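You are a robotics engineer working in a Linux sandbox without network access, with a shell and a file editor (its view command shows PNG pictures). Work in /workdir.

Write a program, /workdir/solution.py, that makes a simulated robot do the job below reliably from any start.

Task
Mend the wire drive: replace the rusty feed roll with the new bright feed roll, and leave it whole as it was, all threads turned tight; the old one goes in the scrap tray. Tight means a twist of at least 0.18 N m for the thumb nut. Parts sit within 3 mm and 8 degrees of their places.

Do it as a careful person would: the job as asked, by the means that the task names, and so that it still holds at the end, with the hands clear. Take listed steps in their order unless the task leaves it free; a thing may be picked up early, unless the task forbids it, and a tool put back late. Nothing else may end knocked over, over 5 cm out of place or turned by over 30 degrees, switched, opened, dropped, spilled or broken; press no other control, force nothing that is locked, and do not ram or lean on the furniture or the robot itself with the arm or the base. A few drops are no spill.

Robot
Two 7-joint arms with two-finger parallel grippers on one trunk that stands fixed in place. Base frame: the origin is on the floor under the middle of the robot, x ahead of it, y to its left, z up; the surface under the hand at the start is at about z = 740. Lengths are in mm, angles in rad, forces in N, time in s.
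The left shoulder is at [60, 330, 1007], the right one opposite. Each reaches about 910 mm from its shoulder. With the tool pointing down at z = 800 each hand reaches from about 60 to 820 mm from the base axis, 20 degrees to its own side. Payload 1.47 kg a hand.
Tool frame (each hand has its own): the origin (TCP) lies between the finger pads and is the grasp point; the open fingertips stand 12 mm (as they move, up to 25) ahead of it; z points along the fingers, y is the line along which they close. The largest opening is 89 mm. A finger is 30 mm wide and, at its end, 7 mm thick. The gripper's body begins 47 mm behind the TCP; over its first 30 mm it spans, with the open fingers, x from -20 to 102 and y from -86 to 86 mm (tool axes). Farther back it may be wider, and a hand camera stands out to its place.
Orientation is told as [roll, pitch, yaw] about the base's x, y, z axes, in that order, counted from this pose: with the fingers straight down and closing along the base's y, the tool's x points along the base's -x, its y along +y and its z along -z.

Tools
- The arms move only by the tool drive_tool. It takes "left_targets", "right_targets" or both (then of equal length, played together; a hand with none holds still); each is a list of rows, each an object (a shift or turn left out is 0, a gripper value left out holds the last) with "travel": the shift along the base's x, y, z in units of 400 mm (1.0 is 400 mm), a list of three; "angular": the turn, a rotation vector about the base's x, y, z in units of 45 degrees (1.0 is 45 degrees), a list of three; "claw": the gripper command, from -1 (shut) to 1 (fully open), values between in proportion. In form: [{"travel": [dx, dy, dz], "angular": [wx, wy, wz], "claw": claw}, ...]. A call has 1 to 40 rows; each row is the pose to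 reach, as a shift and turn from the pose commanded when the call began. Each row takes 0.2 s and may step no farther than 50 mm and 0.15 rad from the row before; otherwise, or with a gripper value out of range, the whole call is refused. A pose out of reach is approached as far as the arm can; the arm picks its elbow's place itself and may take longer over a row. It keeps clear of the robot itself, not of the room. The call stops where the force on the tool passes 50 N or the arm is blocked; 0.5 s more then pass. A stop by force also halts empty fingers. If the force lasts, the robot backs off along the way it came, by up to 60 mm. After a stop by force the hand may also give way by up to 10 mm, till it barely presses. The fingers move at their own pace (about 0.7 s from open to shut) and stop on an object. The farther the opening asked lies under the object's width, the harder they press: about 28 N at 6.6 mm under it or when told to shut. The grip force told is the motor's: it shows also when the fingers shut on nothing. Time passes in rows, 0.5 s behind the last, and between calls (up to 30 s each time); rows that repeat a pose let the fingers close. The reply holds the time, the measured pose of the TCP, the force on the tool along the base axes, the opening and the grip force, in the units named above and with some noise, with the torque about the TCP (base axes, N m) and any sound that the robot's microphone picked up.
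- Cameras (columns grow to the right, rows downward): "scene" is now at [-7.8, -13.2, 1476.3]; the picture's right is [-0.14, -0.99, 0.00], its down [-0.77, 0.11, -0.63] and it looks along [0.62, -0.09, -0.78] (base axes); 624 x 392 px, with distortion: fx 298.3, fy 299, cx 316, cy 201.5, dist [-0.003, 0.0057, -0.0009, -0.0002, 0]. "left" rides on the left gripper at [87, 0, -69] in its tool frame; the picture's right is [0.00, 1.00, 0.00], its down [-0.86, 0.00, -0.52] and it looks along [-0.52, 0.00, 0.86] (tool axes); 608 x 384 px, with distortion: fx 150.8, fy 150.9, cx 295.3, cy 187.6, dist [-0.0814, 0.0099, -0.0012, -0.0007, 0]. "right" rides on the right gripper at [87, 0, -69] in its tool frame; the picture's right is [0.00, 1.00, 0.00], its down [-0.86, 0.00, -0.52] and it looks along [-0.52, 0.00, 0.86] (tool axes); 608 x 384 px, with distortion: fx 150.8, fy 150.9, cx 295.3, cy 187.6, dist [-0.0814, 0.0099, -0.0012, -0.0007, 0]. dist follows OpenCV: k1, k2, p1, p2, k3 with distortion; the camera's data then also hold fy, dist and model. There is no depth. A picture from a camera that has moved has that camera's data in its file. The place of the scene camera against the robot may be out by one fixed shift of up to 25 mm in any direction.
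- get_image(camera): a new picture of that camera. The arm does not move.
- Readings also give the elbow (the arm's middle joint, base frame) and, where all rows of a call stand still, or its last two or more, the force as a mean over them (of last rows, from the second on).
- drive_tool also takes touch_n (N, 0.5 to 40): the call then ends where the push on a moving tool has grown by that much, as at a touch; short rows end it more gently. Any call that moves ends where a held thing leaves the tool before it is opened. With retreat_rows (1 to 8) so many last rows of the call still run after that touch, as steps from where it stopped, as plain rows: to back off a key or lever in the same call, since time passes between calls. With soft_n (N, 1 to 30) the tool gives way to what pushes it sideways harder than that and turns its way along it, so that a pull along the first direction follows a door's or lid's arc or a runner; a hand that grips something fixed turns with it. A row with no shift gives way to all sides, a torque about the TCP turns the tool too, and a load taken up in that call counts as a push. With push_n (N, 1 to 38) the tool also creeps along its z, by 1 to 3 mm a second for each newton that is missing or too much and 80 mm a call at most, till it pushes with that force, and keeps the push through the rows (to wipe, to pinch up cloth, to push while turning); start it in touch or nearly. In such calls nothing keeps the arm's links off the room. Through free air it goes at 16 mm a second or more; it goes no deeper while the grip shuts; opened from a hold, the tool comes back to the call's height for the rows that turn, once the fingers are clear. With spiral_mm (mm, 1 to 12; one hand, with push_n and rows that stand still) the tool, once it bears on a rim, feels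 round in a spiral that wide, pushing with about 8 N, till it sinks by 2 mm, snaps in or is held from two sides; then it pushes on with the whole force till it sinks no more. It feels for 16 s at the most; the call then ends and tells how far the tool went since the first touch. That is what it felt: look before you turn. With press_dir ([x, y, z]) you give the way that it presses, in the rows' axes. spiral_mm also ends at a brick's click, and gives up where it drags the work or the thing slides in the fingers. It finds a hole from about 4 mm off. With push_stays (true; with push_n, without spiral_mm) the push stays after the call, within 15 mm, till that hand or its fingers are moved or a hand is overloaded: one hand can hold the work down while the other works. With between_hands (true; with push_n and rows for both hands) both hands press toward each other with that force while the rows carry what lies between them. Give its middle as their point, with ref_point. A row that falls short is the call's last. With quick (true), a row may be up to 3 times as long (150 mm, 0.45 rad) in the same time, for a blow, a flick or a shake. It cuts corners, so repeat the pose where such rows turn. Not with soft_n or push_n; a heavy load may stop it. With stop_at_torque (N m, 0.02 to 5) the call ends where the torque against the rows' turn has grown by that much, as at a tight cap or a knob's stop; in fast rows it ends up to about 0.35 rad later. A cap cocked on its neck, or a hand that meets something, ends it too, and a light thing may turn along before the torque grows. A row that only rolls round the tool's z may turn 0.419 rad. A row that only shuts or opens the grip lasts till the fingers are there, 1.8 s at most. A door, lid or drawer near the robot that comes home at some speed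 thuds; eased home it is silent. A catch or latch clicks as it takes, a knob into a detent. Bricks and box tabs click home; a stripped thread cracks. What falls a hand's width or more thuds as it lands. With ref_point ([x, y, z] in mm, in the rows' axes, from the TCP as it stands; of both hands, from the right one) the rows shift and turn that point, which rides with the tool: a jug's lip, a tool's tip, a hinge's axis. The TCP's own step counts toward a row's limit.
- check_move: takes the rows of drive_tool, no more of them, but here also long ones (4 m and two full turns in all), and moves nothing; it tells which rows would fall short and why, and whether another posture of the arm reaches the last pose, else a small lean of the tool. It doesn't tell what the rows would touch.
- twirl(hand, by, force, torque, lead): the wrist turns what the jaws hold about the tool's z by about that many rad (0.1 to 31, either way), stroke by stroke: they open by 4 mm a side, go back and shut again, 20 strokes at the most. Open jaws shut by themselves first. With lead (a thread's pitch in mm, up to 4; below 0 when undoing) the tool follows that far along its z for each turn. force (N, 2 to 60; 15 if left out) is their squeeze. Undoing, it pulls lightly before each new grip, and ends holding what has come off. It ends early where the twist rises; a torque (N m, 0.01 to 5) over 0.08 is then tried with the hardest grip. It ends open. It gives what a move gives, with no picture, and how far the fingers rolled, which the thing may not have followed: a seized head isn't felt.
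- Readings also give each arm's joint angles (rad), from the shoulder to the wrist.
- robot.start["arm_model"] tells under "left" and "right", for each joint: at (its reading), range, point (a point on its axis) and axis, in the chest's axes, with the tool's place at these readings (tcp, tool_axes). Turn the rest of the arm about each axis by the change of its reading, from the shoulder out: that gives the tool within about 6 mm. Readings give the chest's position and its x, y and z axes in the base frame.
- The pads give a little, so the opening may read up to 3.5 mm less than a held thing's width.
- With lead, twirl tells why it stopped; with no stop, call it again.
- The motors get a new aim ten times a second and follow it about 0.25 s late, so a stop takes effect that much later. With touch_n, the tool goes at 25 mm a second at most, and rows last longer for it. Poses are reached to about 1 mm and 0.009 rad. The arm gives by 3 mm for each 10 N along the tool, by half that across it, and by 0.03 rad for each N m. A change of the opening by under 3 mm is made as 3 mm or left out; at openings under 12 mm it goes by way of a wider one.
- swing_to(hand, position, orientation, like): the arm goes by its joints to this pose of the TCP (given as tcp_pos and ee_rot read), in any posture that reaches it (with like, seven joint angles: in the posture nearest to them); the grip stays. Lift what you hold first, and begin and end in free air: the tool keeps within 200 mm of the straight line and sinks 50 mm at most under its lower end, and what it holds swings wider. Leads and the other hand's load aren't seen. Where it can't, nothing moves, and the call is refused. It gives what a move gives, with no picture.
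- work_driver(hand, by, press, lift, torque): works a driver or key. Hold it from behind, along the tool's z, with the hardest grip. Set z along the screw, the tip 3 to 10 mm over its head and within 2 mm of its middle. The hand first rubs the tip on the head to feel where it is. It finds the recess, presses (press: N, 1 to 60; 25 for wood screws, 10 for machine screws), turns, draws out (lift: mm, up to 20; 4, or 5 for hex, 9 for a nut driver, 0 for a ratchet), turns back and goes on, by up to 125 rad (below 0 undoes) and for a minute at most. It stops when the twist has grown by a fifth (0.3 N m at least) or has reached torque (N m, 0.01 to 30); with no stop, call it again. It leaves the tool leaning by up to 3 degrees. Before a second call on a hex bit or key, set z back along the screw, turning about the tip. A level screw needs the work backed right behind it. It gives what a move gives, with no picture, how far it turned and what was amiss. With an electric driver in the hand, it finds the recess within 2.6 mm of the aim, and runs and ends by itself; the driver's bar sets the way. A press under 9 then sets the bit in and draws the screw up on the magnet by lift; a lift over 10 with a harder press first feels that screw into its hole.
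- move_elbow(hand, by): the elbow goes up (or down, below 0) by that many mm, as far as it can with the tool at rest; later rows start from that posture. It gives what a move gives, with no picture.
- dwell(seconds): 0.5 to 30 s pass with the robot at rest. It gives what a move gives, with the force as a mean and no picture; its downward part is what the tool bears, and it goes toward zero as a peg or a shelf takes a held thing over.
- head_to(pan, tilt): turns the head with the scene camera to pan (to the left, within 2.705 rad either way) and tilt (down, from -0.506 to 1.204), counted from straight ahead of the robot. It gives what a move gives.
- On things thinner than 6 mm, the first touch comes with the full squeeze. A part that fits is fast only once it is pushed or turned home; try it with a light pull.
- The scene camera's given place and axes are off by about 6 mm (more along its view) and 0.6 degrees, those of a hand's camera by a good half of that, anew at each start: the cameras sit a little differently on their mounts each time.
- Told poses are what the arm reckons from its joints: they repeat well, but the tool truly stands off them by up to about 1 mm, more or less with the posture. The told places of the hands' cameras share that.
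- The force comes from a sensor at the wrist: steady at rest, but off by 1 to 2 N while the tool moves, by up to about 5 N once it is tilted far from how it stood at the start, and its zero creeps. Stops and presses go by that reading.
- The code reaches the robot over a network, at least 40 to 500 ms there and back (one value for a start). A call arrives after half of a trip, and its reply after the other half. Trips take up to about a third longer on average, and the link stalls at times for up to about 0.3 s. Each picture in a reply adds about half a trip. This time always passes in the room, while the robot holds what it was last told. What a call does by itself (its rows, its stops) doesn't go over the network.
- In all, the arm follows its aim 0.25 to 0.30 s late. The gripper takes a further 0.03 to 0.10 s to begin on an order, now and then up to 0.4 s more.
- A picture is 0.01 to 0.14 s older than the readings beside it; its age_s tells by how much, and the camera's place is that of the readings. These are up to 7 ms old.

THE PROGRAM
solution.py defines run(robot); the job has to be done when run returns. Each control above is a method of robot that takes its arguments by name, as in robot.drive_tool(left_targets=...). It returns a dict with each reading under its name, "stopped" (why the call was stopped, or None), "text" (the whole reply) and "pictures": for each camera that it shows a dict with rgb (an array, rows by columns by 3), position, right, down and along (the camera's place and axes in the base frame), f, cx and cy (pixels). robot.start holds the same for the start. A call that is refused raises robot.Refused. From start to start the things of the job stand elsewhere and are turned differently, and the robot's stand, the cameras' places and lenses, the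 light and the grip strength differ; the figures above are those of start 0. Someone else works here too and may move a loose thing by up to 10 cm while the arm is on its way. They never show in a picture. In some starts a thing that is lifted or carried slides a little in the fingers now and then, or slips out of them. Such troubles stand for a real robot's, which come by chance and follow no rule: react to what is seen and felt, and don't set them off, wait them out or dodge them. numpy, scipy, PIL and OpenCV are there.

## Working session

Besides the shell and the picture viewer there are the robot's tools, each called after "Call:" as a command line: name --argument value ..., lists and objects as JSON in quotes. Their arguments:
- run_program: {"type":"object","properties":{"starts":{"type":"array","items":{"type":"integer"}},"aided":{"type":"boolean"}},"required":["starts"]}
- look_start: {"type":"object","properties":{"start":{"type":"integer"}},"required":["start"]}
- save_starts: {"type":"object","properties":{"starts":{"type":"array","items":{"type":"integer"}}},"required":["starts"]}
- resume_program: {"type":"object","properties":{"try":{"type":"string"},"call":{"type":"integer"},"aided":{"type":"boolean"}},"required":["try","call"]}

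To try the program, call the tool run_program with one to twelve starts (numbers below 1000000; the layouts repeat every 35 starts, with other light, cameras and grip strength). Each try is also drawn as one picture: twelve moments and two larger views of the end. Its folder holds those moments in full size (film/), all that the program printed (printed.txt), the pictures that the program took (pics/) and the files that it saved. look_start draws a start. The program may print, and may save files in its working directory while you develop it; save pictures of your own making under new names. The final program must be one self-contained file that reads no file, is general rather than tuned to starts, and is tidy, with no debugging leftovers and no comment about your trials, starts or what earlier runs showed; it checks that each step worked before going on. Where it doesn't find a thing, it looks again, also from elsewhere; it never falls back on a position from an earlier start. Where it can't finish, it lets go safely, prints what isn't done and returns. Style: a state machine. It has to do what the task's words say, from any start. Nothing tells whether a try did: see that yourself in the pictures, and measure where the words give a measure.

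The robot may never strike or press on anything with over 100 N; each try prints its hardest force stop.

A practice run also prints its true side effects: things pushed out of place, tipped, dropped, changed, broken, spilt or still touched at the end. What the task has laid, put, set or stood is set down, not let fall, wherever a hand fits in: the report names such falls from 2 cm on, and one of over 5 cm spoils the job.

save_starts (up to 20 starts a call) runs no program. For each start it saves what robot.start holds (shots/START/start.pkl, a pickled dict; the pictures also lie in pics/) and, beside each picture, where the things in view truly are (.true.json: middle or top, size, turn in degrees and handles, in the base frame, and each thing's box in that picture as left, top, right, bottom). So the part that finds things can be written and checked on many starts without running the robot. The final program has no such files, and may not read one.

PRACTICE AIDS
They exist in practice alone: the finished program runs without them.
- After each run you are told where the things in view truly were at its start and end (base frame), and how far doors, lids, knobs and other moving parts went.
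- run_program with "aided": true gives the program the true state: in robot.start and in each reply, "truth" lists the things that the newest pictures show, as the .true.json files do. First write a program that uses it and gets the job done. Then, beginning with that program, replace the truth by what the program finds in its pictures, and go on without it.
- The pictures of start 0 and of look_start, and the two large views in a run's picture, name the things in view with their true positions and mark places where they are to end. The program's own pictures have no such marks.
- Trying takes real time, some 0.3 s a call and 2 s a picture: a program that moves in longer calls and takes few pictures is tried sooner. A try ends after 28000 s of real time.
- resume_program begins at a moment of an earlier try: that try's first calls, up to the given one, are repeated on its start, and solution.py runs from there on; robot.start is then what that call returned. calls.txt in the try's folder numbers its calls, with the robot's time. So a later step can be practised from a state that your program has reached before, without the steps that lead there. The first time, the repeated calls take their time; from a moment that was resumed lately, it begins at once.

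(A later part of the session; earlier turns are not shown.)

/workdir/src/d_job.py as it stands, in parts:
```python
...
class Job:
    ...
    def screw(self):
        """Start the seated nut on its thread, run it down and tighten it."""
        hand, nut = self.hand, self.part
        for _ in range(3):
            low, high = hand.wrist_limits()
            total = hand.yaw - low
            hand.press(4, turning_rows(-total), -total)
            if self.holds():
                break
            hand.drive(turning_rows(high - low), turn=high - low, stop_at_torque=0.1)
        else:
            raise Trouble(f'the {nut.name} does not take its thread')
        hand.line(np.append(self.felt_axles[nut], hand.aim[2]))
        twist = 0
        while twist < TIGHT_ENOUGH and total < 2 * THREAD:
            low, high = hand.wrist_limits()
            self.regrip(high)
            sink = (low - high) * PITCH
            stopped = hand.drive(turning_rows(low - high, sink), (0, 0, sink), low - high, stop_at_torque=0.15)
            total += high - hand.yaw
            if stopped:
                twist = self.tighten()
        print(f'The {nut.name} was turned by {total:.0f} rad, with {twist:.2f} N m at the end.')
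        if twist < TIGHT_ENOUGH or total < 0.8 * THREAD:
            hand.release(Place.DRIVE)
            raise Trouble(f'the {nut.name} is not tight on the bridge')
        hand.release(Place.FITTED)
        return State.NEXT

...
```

Call:
run_program --starts '[140,141,142,143,144,145,146,147,148,149,150,151]'

```text
start 140: the program ran to its end; ended at 608 s after 309 calls; force stops 0; side effects: none; picture: runs/030_start140/film.png
truly, at the start (base frame, mm): bright feed roll middle [618.0, 83.0, 817.0], turned -90.0 degrees; bright feed roll middle [487.0, 140.0, 747.0], turned -28.0 degrees; axle bridge middle [618.0, 50.0, 841.0], turned -90.0 degrees; thumb nut middle [618.0, 83.0, 853.0], turned -90.0 degrees; thumb nut middle [618.0, 17.0, 853.0], turned -90.0 degrees; finger guard middle [610.0, 50.0, 865.0], turned -90.0 degrees; rusty feed roll middle [618.0, 17.0, 817.0], turned -90.0 degrees; scrap top [588.0, -210.0, 744.0], turned -90.0 degrees; scrap tray middle [588.0, -210.0, 755.0], turned -90.0 degrees
truly, at the end (base frame, mm): bright feed roll middle [618.0, 83.0, 817.0], turned -90.0 degrees; brass spacer middle [618.0, 83.0, 830.0], turned -90.0 degrees; bright feed roll middle [618.0, 17.0, 817.0], turned -58.0 degrees; brass spacer middle [618.0, 17.0, 830.0], turned -79.0 degrees; axle bridge middle [619.0, 50.0, 841.0], turned -90.0 degrees; thumb nut middle [618.0, 83.0, 853.0], turned 174.0 degrees; thumb nut middle [618.0, 17.0, 853.0], turned -134.0 degrees; finger guard middle [610.0, 50.0, 865.0], turned -90.0 degrees; rusty feed roll middle [588.0, -211.0, 751.0], turned -45.0 degrees; scrap top [588.0, -210.0, 744.0], turned -90.0 degrees; scrap tray middle [588.0, -210.0, 755.0], turned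 -90.0 degrees
left: 0

start 141: the program ran to its end; ended at 635 s after 323 calls; force stops 0; side effects: none; picture: runs/030_start141/film.png
truly, at the start (base frame, mm): bright feed roll middle [668.0, 133.0, 817.0], turned -90.0 degrees; bright feed roll middle [485.0, 234.0, 747.0], turned 111.0 degrees; axle bridge middle [668.0, 100.0, 841.0], turned -90.0 degrees; thumb nut middle [668.0, 133.0, 853.0], turned -90.0 degrees; thumb nut middle [668.0, 67.0, 853.0], turned -90.0 degrees; finger guard middle [660.0, 100.0, 865.0], turned -90.0 degrees; rusty feed roll middle [668.0, 67.0, 817.0], turned -90.0 degrees; scrap top [638.0, -160.0, 744.0], turned -90.0 degrees
truly, at the end (base frame, mm): bright feed roll middle [668.0, 133.0, 817.0], turned -90.0 degrees; brass spacer middle [668.0, 133.0, 830.0], turned -90.0 degrees; bright feed roll middle [668.0, 67.0, 817.0], turned 111.0 degrees; brass spacer middle [668.0, 67.0, 830.0], turned -119.0 degrees; axle bridge middle [669.0, 100.0, 841.0], turned -90.0 degrees; thumb nut middle [668.0, 133.0, 853.0], turned 160.0 degrees; thumb nut middle [668.0, 67.0, 853.0], turned 150.0 degrees; finger guard middle [660.0, 100.0, 865.0], turned -90.0 degrees; rusty feed roll middle [642.0, -166.0, 751.0], turned -45.0 degrees; scrap top [638.0, -160.0, 744.0], turned -90.0 degrees
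left: 0

start 142: the program ran to its end; ended at 870 s after 478 calls; force stops 0; side effects: none; picture: runs/030_start142/film.png
truly, at the start (base frame, mm): bright feed roll middle [668.0, 83.0, 817.0], turned -90.0 degrees; bright feed roll middle [504.0, 161.0, 747.0], turned 137.0 degrees; axle bridge middle [668.0, 50.0, 841.0], turned -90.0 degrees; thumb nut middle [668.0, 83.0, 853.0], turned -90.0 degrees; thumb nut middle [668.0, 17.0, 853.0], turned -90.0 degrees; finger guard middle [660.0, 50.0, 865.0], turned -90.0 degrees; rusty feed roll middle [668.0, 17.0, 817.0], turned -90.0 degrees; scrap top [638.0, -210.0, 744.0], turned -90.0 degrees
truly, at the end (base frame, mm): bright feed roll middle [668.0, 83.0, 817.0], turned -90.0 degrees; brass spacer middle [668.0, 83.0, 830.0], turned -90.0 degrees; bright feed roll middle [668.0, 17.0, 817.0], turned -134.0 degrees; brass spacer middle [668.0, 17.0, 830.0], turned -130.0 degrees; axle bridge middle [669.0, 50.0, 841.0], turned -90.0 degrees; thumb nut middle [668.0, 83.0, 853.0], turned 161.0 degrees; thumb nut middle [668.0, 17.0, 853.0], turned 175.0 degrees; finger guard middle [660.0, 50.0, 865.0], turned -90.0 degrees; rusty feed roll middle [639.0, -214.0, 751.0], turned -90.0 degrees; scrap top [638.0, -210.0, 744.0], turned -90.0 degrees
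!! 78 lay the left thumb nut has left the fingers
  seen 97 1.45 r0 [-105, 32] y321 z-0.8 ASTRAY
  seen 123 1.44 r0 [-109, 179] y-101 z-0.7 TABLE
!! 194 lay the spacer has left the fingers
  seen 213 1.29 r0 [-96, -33] y0 z-0.8 ASTRAY
  seen 239 1.26 r0 [-155, -196] y-106 z-0.7 TABLE
!! 270 seat the new roll has left the fingers
  seen 289 1.48 r0 [-165, 110] y0 z-0.7 TABLE
!! 295 seat the new roll has left the fingers
  seen 314 1.48 r0 [-155, 77] y0 z-0.4 TABLE
!! 320 seat the new roll has left the fingers
  seen 339 1.56 r0 [-114, -16] y15 z-0.4 TABLE
left: 0

start 143: the program ran to its end; ended at 588 s after 306 calls; force stops 0; side effects: none; picture: runs/030_start143/film.png
truly, at the start (base frame, mm): bright feed roll middle [668.0, -17.0, 817.0], turned -90.0 degrees; bright feed roll middle [528.0, -116.0, 747.0], turned -73.0 degrees; axle bridge middle [668.0, -50.0, 841.0], turned -90.0 degrees; thumb nut middle [668.0, -17.0, 853.0], turned -90.0 degrees; thumb nut middle [668.0, -83.0, 853.0], turned -90.0 degrees; finger guard middle [660.0, -50.0, 865.0], turned -90.0 degrees; rusty feed roll middle [668.0, -83.0, 817.0], turned -90.0 degrees; scrap top [638.0, -310.0, 744.0], turned -90.0 degrees; scrap tray middle [638.0, -310.0, 755.0], turned -90.0 degrees
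truly, at the end (base frame, mm): bright feed roll middle [668.0, -17.0, 817.0], turned -90.0 degrees; bright feed roll middle [669.0, -83.0, 817.0], turned -58.0 degrees; brass spacer middle [668.0, -83.0, 830.0], turned -90.0 degrees; axle bridge middle [669.0, -49.0, 841.0], turned -90.0 degrees; thumb nut middle [668.0, -17.0, 853.0], turned 173.0 degrees; thumb nut middle [668.0, -83.0, 853.0], turned 159.0 degrees; finger guard middle [660.0, -50.0, 865.0], turned -90.0 degrees; rusty feed roll middle [637.0, -311.0, 751.0], turned -90.0 degrees; scrap top [638.0, -310.0, 744.0], turned -90.0 degrees
left: 0

start 144: the program ran to its end; ended at 640 s after 322 calls; force stops 0; side effects: none; picture: runs/030_start144/film.png
truly, at the start (base frame, mm): bright feed roll middle [618.0, 33.0, 817.0], turned -90.0 degrees; bright feed roll middle [535.0, 220.0, 747.0], turned -179.0 degrees; axle bridge middle [618.0, 0.0, 841.0], turned -90.0 degrees; thumb nut middle [618.0, 33.0, 853.0], turned -90.0 degrees; thumb nut middle [618.0, -33.0, 853.0], turned -90.0 degrees; finger guard middle [610.0, 0.0, 865.0], turned -90.0 degrees; rusty feed roll middle [618.0, -33.0, 817.0], turned -90.0 degrees; scrap top [588.0, -260.0, 744.0], turned -90.0 degrees; scrap tray middle [588.0, -260.0, 755.0], turned -90.0 degrees
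truly, at the end (base frame, mm): bright feed roll middle [618.0, 33.0, 817.0], turned -90.0 degrees; brass spacer middle [618.0, 33.0, 830.0], turned -90.0 degrees; bright feed roll middle [618.0, -33.0, 817.0], turned -179.0 degrees; brass spacer middle [618.0, -33.0, 830.0], turned -90.0 degrees; axle bridge middle [619.0, 0.0, 841.0], turned -90.0 degrees; thumb nut middle [618.0, 33.0, 853.0], turned 175.0 degrees; thumb nut middle [618.0, -33.0, 853.0], turned 177.0 degrees; finger guard middle [610.0, 0.0, 865.0], turned -90.0 degrees; rusty feed roll middle [589.0, -260.0, 751.0], turned -90.0 degrees; scrap top [588.0, -260.0, 744.0], turned -90.0 degrees; scrap tray middle [588.0, -260.0, 755.0], turned -90.0 degrees
left: 0

start 145: the program ran to its end; ended at 755 s after 324 calls; force stops 0; side effects: none; picture: runs/030_start145/film.png
truly, at the start (base frame, mm): bright feed roll middle [618.0, 133.0, 817.0], turned -90.0 degrees; bright feed roll middle [586.0, 296.0, 747.0], turned -141.0 degrees; axle bridge middle [618.0, 100.0, 841.0], turned -90.0 degrees; thumb nut middle [618.0, 133.0, 853.0], turned -90.0 degrees; thumb nut middle [618.0, 67.0, 853.0], turned -90.0 degrees; finger guard middle [610.0, 100.0, 865.0], turned -90.0 degrees; rusty feed roll middle [618.0, 67.0, 817.0], turned -90.0 degrees; scrap top [588.0, -160.0, 744.0], turned -90.0 degrees; scrap tray middle [588.0, -160.0, 755.0], turned -90.0 degrees
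truly, at the end (base frame, mm): bright feed roll middle [618.0, 133.0, 817.0], turned -90.0 degrees; brass spacer middle [618.0, 133.0, 830.0], turned -90.0 degrees; bright feed roll middle [618.0, 67.0, 817.0], turned -126.0 degrees; brass spacer middle [618.0, 67.0, 830.0], turned -90.0 degrees; axle bridge middle [618.0, 100.0, 841.0], turned -90.0 degrees; thumb nut middle [618.0, 133.0, 853.0], turned 167.0 degrees; thumb nut middle [618.0, 67.0, 853.0], turned 177.0 degrees; finger guard middle [610.0, 100.0, 865.0], turned -90.0 degrees; rusty feed roll middle [586.0, -163.0, 751.0], turned -90.0 degrees; scrap top [588.0, -160.0, 744.0], turned -90.0 degrees; scrap tray middle [588.0, -160.0, 755.0], turned -90.0 degrees
left: 0

start 146: the program ran to its end; ended at 789 s after 397 calls; force stops 0; side effects: none; picture: runs/030_start146/film.png
truly, at the start (base frame, mm): bright feed roll middle [618.0, 83.0, 817.0], turned -90.0 degrees; bright feed roll middle [434.0, 241.0, 747.0], turned -123.0 degrees; axle bridge middle [618.0, 50.0, 841.0], turned -90.0 degrees; thumb nut middle [618.0, 83.0, 853.0], turned -90.0 degrees; thumb nut middle [618.0, 17.0, 853.0], turned -90.0 degrees; finger guard middle [610.0, 50.0, 865.0], turned -90.0 degrees; rusty feed roll middle [618.0, 17.0, 817.0], turned -90.0 degrees; scrap top [588.0, -210.0, 744.0], turned -90.0 degrees; scrap tray middle [588.0, -210.0, 755.0], turned -90.0 degrees
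truly, at the end (base frame, mm): bright feed roll middle [618.0, 83.0, 817.0], turned -90.0 degrees; brass spacer middle [618.0, 83.0, 830.0], turned -90.0 degrees; bright feed roll middle [618.0, 17.0, 817.0], turned -129.0 degrees; brass spacer middle [619.0, 17.0, 830.0], turned -145.0 degrees; axle bridge middle [619.0, 50.0, 841.0], turned -90.0 degrees; thumb nut middle [618.0, 83.0, 853.0], turned 172.0 degrees; thumb nut middle [618.0, 17.0, 853.0], turned 168.0 degrees; finger guard middle [610.0, 50.0, 865.0], turned -90.0 degrees; rusty feed roll middle [587.0, -214.0, 751.0], turned -45.0 degrees; scrap top [588.0, -210.0, 744.0], turned -90.0 degrees; scrap tray middle [588.0, -210.0, 755.0], turned -90.0 degrees
!! 153 lay the spacer has left the fingers
  seen 172 1.34 r0 [-103, 9] y0 z-0.6 ASTRAY
  seen 198 1.18 r0 [-96, 194] y-105 z-0.4 TABLE
!! 202 take_off the rusty roll has left the fingers
!! 234 pick the fingers shut to 0.0 mm on the new roll
  seen 251 1.52 r0 [-132, 274] y0 z-0.1 TABLE
left: 0

start 147: the program ran to its end; ended at 699 s after 316 calls; force stops 0; side effects: none; picture: runs/030_start147/film.png
truly, at the start (base frame, mm): bright feed roll middle [668.0, 83.0, 817.0], turned -90.0 degrees; bright feed roll middle [684.0, 318.0, 747.0], turned 57.0 degrees; axle bridge middle [668.0, 50.0, 841.0], turned -90.0 degrees; thumb nut middle [668.0, 83.0, 853.0], turned -90.0 degrees; thumb nut middle [668.0, 17.0, 853.0], turned -90.0 degrees; finger guard middle [660.0, 50.0, 865.0], turned -90.0 degrees; rusty feed roll middle [668.0, 17.0, 817.0], turned -90.0 degrees; scrap top [638.0, -210.0, 744.0], turned -90.0 degrees
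truly, at the end (base frame, mm): bright feed roll middle [668.0, 83.0, 817.0], turned -90.0 degrees; brass spacer middle [668.0, 83.0, 830.0], turned -90.0 degrees; bright feed roll middle [669.0, 17.0, 817.0], turned 57.0 degrees; brass spacer middle [668.0, 17.0, 830.0], turned -90.0 degrees; axle bridge middle [669.0, 50.0, 841.0], turned -90.0 degrees; thumb nut middle [668.0, 83.0, 853.0], turned 175.0 degrees; thumb nut middle [668.0, 17.0, 853.0], turned -134.0 degrees; finger guard middle [660.0, 50.0, 865.0], turned -90.0 degrees; rusty feed roll middle [636.0, -214.0, 751.0], turned -45.0 degrees; scrap top [638.0, -210.0, 744.0], turned -90.0 degrees
left: 0

start 148: the program ran to its end; ended at 706 s after 369 calls; force stops 0; side effects: none; picture: runs/030_start148/film.png
truly, at the start (base frame, mm): bright feed roll middle [618.0, 133.0, 817.0], turned -90.0 degrees; bright feed roll middle [430.0, 257.0, 747.0], turned -45.0 degrees; axle bridge middle [618.0, 100.0, 841.0], turned -90.0 degrees; thumb nut middle [618.0, 133.0, 853.0], turned -90.0 degrees; thumb nut middle [618.0, 67.0, 853.0], turned -90.0 degrees; finger guard middle [610.0, 100.0, 865.0], turned -90.0 degrees; rusty feed roll middle [618.0, 67.0, 817.0], turned -90.0 degrees; scrap top [588.0, -160.0, 744.0], turned -90.0 degrees; scrap tray middle [588.0, -160.0, 755.0], turned -90.0 degrees
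truly, at the end (base frame, mm): bright feed roll middle [618.0, 133.0, 817.0], turned -90.0 degrees; brass spacer middle [618.0, 133.0, 830.0], turned -90.0 degrees; bright feed roll middle [618.0, 67.0, 817.0], turned -45.0 degrees; brass spacer middle [618.0, 67.0, 830.0], turned -163.0 degrees; axle bridge middle [619.0, 100.0, 841.0], turned -90.0 degrees; thumb nut middle [618.0, 133.0, 853.0], turned 159.0 degrees; thumb nut middle [618.0, 67.0, 853.0], turned 173.0 degrees; finger guard middle [610.0, 100.0, 865.0], turned -90.0 degrees; rusty feed roll middle [590.0, -162.0, 751.0], turned -84.0 degrees; scrap top [588.0, -160.0, 744.0], turned -90.0 degrees; scrap tray middle [588.0, -160.0, 755.0], turned -90.0 degrees
!! 151 lay the spacer has left the fingers
  seen 170 1.30 r0 [-110, -64] y-0 z-0.9 ASTRAY
  seen 196 1.35 r0 [-140, -210] y-108 z-0.9 TABLE
left: 0

start 149: the program ran to its end; ended at 801 s after 401 calls; force stops 0; side effects: none; picture: runs/030_start149/film.png
truly, at the start (base frame, mm): bright feed roll middle [668.0, 83.0, 817.0], turned -90.0 degrees; bright feed roll middle [594.0, 242.0, 747.0], turned 78.0 degrees; axle bridge middle [668.0, 50.0, 841.0], turned -90.0 degrees; thumb nut middle [668.0, 83.0, 853.0], turned -90.0 degrees; thumb nut middle [668.0, 17.0, 853.0], turned -90.0 degrees; finger guard middle [660.0, 50.0, 865.0], turned -90.0 degrees; rusty feed roll middle [668.0, 17.0, 817.0], turned -90.0 degrees; scrap top [638.0, -210.0, 744.0], turned -90.0 degrees; scrap tray middle [638.0, -210.0, 755.0], turned -90.0 degrees
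truly, at the end (base frame, mm): bright feed roll middle [668.0, 83.0, 817.0], turned -90.0 degrees; brass spacer middle [668.0, 83.0, 830.0], turned -90.0 degrees; bright feed roll middle [668.0, 17.0, 817.0], turned 78.0 degrees; brass spacer middle [669.0, 17.0, 830.0], turned -90.0 degrees; axle bridge middle [669.0, 50.0, 841.0], turned -90.0 degrees; thumb nut middle [668.0, 83.0, 853.0], turned 168.0 degrees; thumb nut middle [668.0, 17.0, 853.0], turned 135.0 degrees; finger guard middle [660.0, 50.0, 865.0], turned -90.0 degrees; rusty feed roll middle [644.0, -211.0, 751.0], turned -45.0 degrees; scrap top [638.0, -210.0, 744.0], turned -90.0 degrees
!! 144 lay the axle bridge has left the fingers
  seen 163 0.97 r1 [-106, -4] y12 z0.0 ASTRAY
!! 168 rescue the axle bridge has left the fingers
  seen 186 0.98 r1 [-104, -6] y12 z0.0 ASTRAY
  seen 213 1.10 r0 [-174, 226] y-14 z-0.8 TABLE
!! 225 lay the rusty roll has left the fingers
  seen 244 1.21 r0 [-349, -31] y0 z-0.3 TABLE
left: 0

start 150: the program ran to its end; ended at 673 s after 326 calls; force stops 0; side effects: none; picture: runs/030_start150/film.png
truly, at the start (base frame, mm): bright feed roll middle [668.0, -67.0, 817.0], turned -90.0 degrees; bright feed roll middle [675.0, 124.0, 747.0], turned -139.0 degrees; axle bridge middle [668.0, -100.0, 841.0], turned -90.0 degrees; thumb nut middle [668.0, -67.0, 853.0], turned -90.0 degrees; thumb nut middle [668.0, -133.0, 853.0], turned -90.0 degrees; finger guard middle [660.0, -100.0, 865.0], turned -90.0 degrees; rusty feed roll middle [668.0, -133.0, 817.0], turned -90.0 degrees; scrap top [638.0, -360.0, 744.0], turned -90.0 degrees; scrap tray middle [638.0, -360.0, 755.0], turned -90.0 degrees
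truly, at the end (base frame, mm): bright feed roll middle [668.0, -67.0, 817.0], turned -90.0 degrees; brass spacer middle [668.0, -67.0, 830.0], turned -90.0 degrees; bright feed roll middle [668.0, -133.0, 817.0], turned -107.0 degrees; brass spacer middle [668.0, -133.0, 830.0], turned -90.0 degrees; axle bridge middle [669.0, -99.0, 841.0], turned -91.0 degrees; thumb nut middle [668.0, -67.0, 853.0], turned 172.0 degrees; thumb nut middle [668.0, -133.0, 853.0], turned 175.0 degrees; finger guard middle [660.0, -100.0, 865.0], turned -90.0 degrees; rusty feed roll middle [638.0, -362.0, 751.0], turned -90.0 degrees; scrap top [638.0, -360.0, 744.0], turned -90.0 degrees
left: 0

start 151: the program ran to its end; ended at 647 s after 317 calls; force stops 0; side effects: none; picture: runs/030_start151/film.png
truly, at the start (base frame, mm): bright feed roll middle [618.0, 83.0, 817.0], turned -90.0 degrees; bright feed roll middle [469.0, 103.0, 747.0], turned -97.0 degrees; axle bridge middle [618.0, 50.0, 841.0], turned -90.0 degrees; thumb nut middle [618.0, 83.0, 853.0], turned -90.0 degrees; thumb nut middle [618.0, 17.0, 853.0], turned -90.0 degrees; finger guard middle [610.0, 50.0, 865.0], turned -90.0 degrees; rusty feed roll middle [618.0, 17.0, 817.0], turned -90.0 degrees; scrap top [588.0, -210.0, 744.0], turned -90.0 degrees; scrap tray middle [588.0, -210.0, 755.0], turned -90.0 degrees
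truly, at the end (base frame, mm): bright feed roll middle [618.0, 83.0, 817.0], turned -90.0 degrees; brass spacer middle [618.0, 83.0, 830.0], turned -90.0 degrees; bright feed roll middle [618.0, 18.0, 817.0], turned -97.0 degrees; brass spacer middle [618.0, 17.0, 830.0], turned 174.0 degrees; axle bridge middle [618.0, 50.0, 841.0], turned -90.0 degrees; thumb nut middle [618.0, 83.0, 853.0], turned -151.0 degrees; thumb nut middle [618.0, 17.0, 853.0], turned 169.0 degrees; finger guard middle [610.0, 50.0, 865.0], turned -90.0 degrees; rusty feed roll middle [592.0, -210.0, 751.0], turned -90.0 degrees; scrap top [588.0, -210.0, 744.0], turned -90.0 degrees; scrap tray middle [588.0, -210.0, 755.0], turned -90.0 degrees
left: 0
```

```bash
cd /workdir && for s in $(seq 140 151); do echo -n "$s: "; grep "was turned by" runs/030_start$s/log.txt | sed 's/>> The //; s/ thumb nut was turned by//; s/ at the end.//' | tr '\n' ';'; grep -c "snap" runs/030_start$s/log.txt; done; n=$(grep -n "right thumb nut was turned" runs/030_start140/log.txt | cut -d: -f1); sed -n "$((n-22)),$((n))p" runs/030_start140/log.txt | sed 's/\[0\. 0\. 0\.\]/0/; s/  */ /g' | cut -c1-170;  n=$(grep -n "left thumb nut was turned" runs/030_start140/log.txt | cut -d: -f1); sed -n "$((n-16)),$((n))p" runs/030_start140/log.txt | sed 's/\[0\. 0\. 0\.\]/0/; s/  */ /g' | cut -c1-170
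```

```text
140: right 38 rad, with 0.37 N m;left 38 rad, with 0.33 N m;1
141: right 38 rad, with 0.37 N m;left 38 rad, with 0.35 N m;1
142: right 38 rad, with 0.42 N m;left 38 rad, with 0.30 N m;1
143: right 38 rad, with 0.40 N m;left 38 rad, with 0.41 N m;1
144: right 38 rad, with 0.33 N m;left 38 rad, with 0.35 N m;1
145: right 38 rad, with 0.34 N m;left 38 rad, with 0.29 N m;1
146: right 38 rad, with 0.44 N m;left 38 rad, with 0.33 N m;1
147: right 38 rad, with 0.44 N m;left 38 rad, with 0.38 N m;1
148: right 38 rad, with 0.38 N m;left 38 rad, with 0.33 N m;1
149: right 39 rad, with 0.39 N m;left 38 rad, with 0.40 N m;1
150: right 38 rad, with 0.38 N m;left 38 rad, with 0.44 N m;1
151: right 38 rad, with 0.42 N m;left 38 rad, with 0.41 N m;1
223 L t452 14r d[ 0. 0. -1.1] a-5.40 stop_at_torque=0.15 -> [617.2, 16.8, 878.5] [-0.003, 0.001, -0.335] F [-2.5, -0.2, 0.3] Tz 0.03 w 26.4 j7 -2.7 
224 L t453 1r d0 a0.00 c39 -> [618.0, 17.3, 878.0] [-0.001, 0.0, -0.333] F [0.3, -0.2, -0.1] Tz -0.01 w 38.8 j7 -2.7 
225 L t457 15r d0 a5.39 -> [617.6, 16.8, 877.9] [-0.002, -0.005, -1.231] F [0.3, 0.0, -0.4] Tz 0.0 w 38.8 j7 2.3 
226 L t458 1r d0 a0.00 c0 -> [617.5, 16.6, 878.0] [-0.002, -0.005, -1.231] F [0.2, -0.2, 0.1] Tz 0.01 w 27.2 j7 2.3 
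227 L t461 14r d[ 0. 0. -1.1] a-5.40 stop_at_torque=0.15 -> [617.5, 16.7, 877.0] [0.0, -0.005, -0.344] F [0.3, 0.2, -0.1] Tz -0.02 w 27.2 j7 -2.7 
228 L t462 1r d0 a0.00 c39 -> [617.6, 16.7, 877.0] [0.0, -0.005, -0.344] F [0.4, 0.0, -0.2] Tz 0.0 w 39.3 j7 -2.7 
229 L t466 15r d0 a5.40 -> [617.5, 17.0, 877.0] [-0.002, -0.005, -1.224] F [0.2, -0.1, -0.2] Tz 0.0 w 39.3 j7 2.3 
230 L t467 1r d0 a0.00 c0 -> [617.6, 16.9, 877.1] [-0.002, -0.005, -1.224] F [0.3, 0.1, -0.1] Tz 0.02 w 27.2 j7 2.3 
231 L t470 14r d[ 0. 0. -1.1] a-5.40 stop_at_torque=0.15 -> [617.4, 16.7, 876.4] [-0.002, -0.004, -0.344] F [-0.2, -0.5, -0.1] Tz -0.03 w 27.2 j7 -2.7 
232 L t472 1r d0 a0.00 c39 -> [617.7, 17.0, 876.5] [-0.002, -0.004, -0.344] F [0.4, -0.1, -0.1] Tz 0.0 w 39.3 j7 -2.7 
233 L t475 15r d0 a5.40 -> [617.3, 16.7, 876.3] [-0.002, -0.004, -1.232] F [0.3, -0.1, -0.2] Tz -0.01 w 39.3 j7 2.3 
234 L t476 1r d0 a0.00 c0 -> [617.6, 16.8, 876.4] [-0.002, -0.004, -1.232] F [-0.3, 0.5, 0.7] Tz -0.01 w 26.9 j7 2.3 
235 L t479 14r d[ 0. 0. -1.1] a-5.40 stop_at_torque=0.15 -> [617.9, 16.8, 875.6] [0.0, 0.002, 1.253] F [-0.2, 0.7, 0.7] Tz -0.15 w 26.4 j7 -1.2 stopped in row 12 (left ha
236 L t480 1r d0 a0.00 c39 -> [617.8, 16.9, 875.5] [0.0, 0.002, 1.257] F [0.3, 0.0, -0.1] Tz 0.0 w 38.8 j7 -1.2 
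237 L t481 1r d0 a0.00 -> [617.9, 16.9, 875.6] [0.0, 0.002, 1.257] F [0.4, 0.0, -0.2] Tz 0.0 w 38.8 j7 -1.2 
238 L t482 4r d0 a1.22 -> [617.9, 17.1, 875.2] [0.002, -0.003, 2.478] F [0.3, 0.0, -0.1] Tz -0.01 w 38.8 j7 -0.1 
239 L t483 1r d0 a0.00 c0 -> [617.7, 16.7, 875.6] [0.002, -0.002, 2.478] F [0.2, -0.1, -0.2] Tz 0.0 w 27.2 j7 -0.1 
240 L t484 1r d0 a-0.08 -> [617.7, 16.7, 875.6] [0.002, -0.002, 2.401] F [0.3, -0.2, 0.0] Tz 0.18 w 26.9 j7 -0.1 
241 L t485 1r d0 a-0.08 -> [617.7, 16.7, 875.6] [0.0, -0.002, 2.32] F [0.2, -0.1, -0.2] Tz 0.21 w 26.4 j7 -0.2 
242 L t486 1r d0 a-0.08 -> [617.8, 16.6, 875.6] [0.0, -0.002, 2.241] F [-0.1, -0.4, -0.1] Tz 0.29 w 26.4 j7 -0.3 
243 L t487 1r d0 a-0.08 -> [617.8, 16.6, 875.6] [0.0, -0.001, 2.166] F [0.8, -0.5, -0.2] Tz 0.32 w 26.4 j7 -0.4 
244 L t487 1r d0 a-0.08 -> [617.8, 16.6, 875.6] [0.0, -0.002, 2.082] F [-0.3, 0.0, 0.3] Tz 0.37 w 26.4 j7 -0.4 
>> The right thumb nut was turned by 38 rad, with 0.37 N m at the end.
280 L t557 1r d0 a0.00 c39 -> [618.1, 82.5, 876.0] [0.004, -0.003, -0.225] F [0.1, 0.0, -0.3] Tz -0.01 w 38.8 j7 -2.7 
281 L t561 15r d0 a5.39 -> [617.6, 82.2, 875.8] [0.002, 0.002, -1.117] F [0.1, 0.1, -0.4] Tz -0.01 w 38.8 j7 2.3 
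282 L t562 1r d0 a0.00 c0 -> [617.9, 82.3, 875.9] [0.002, 0.002, -1.117] F [0.9, -0.1, -0.4] Tz 0.0 w 27.2 j7 2.3 
283 L t566 14r d[ 0. 0. -1.1] a-5.40 stop_at_torque=0.15 -> [618.2, 82.6, 875.3] [-0.002, -0.007, -0.241] F [0.0, 0.3, -0.5] Tz -0.02 w 27.2 j7 -2.7 
284 L t566 1r d0 a0.00 c39 -> [618.3, 82.6, 875.4] [-0.002, -0.007, -0.232] F [0.1, 0.1, -0.6] Tz 0.0 w 39.3 j7 -2.7 
285 L t570 15r d0 a5.41 -> [618.2, 82.7, 875.3] [0.0, -0.004, -1.106] F [-0.3, -0.1, -0.5] Tz 0.0 w 39.3 j7 2.3 
286 L t571 1r d0 a0.00 c0 -> [618.0, 82.7, 875.2] [-0.002, -0.004, -1.106] F [-0.9, -0.1, -0.1] Tz 0.01 w 26.9 j7 2.3 
287 L t574 14r d[ 0. 0. -1.1] a-5.40 stop_at_torque=0.15 -> [617.9, 82.9, 874.2] [0.004, -0.002, 1.276] F [0.5, 0.4, -0.5] Tz -0.15 w 26.4 j7 -1.3 stopped in row 12 (left
288 L t575 1r d0 a0.00 c39 -> [618.0, 82.9, 874.3] [0.003, -0.002, 1.285] F [0.4, 0.1, -0.6] Tz 0.0 w 38.8 j7 -1.3 
289 L t576 1r d0 a-0.00 -> [617.9, 82.9, 874.2] [0.003, -0.002, 1.285] F [0.3, 0.0, -0.5] Tz 0.0 w 38.8 j7 -1.3 
290 L t578 5r d0 a1.30 -> [618.0, 82.9, 874.4] [0.002, 0.0, 2.581] F [0.2, -0.1, -0.6] Tz 0.0 w 38.8 j7 -0.1 
291 L t579 1r d0 a0.00 c0 -> [617.8, 82.8, 874.2] [0.002, 0.0, 2.581] F [0.2, -0.8, -0.6] Tz -0.02 w 27.2 j7 -0.1 
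292 L t580 1r d0 a-0.08 -> [617.9, 82.7, 874.2] [0.002, 0.0, 2.513] F [-0.3, -0.8, -0.7] Tz 0.3 w 27.2 j7 -0.1 
293 L t580 1r d0 a-0.08 -> [617.9, 82.7, 874.2] [0.0, 0.0, 2.428] F [0.4, -0.1, -0.5] Tz 0.23 w 27.2 j7 -0.2 
294 L t581 1r d0 a-0.08 -> [617.9, 82.7, 874.2] [-0.002, 0.0, 2.348] F [0.1, 0.0, -0.5] Tz 0.11 w 26.9 j7 -0.3 
295 L t582 1r d0 a-0.08 -> [617.9, 82.7, 874.2] [0.0, 0.0, 2.272] F [0.1, 0.0, -0.3] Tz 0.31 w 26.4 j7 -0.4 
>> The left thumb nut was turned by 38 rad, with 0.33 N m at the end.
```

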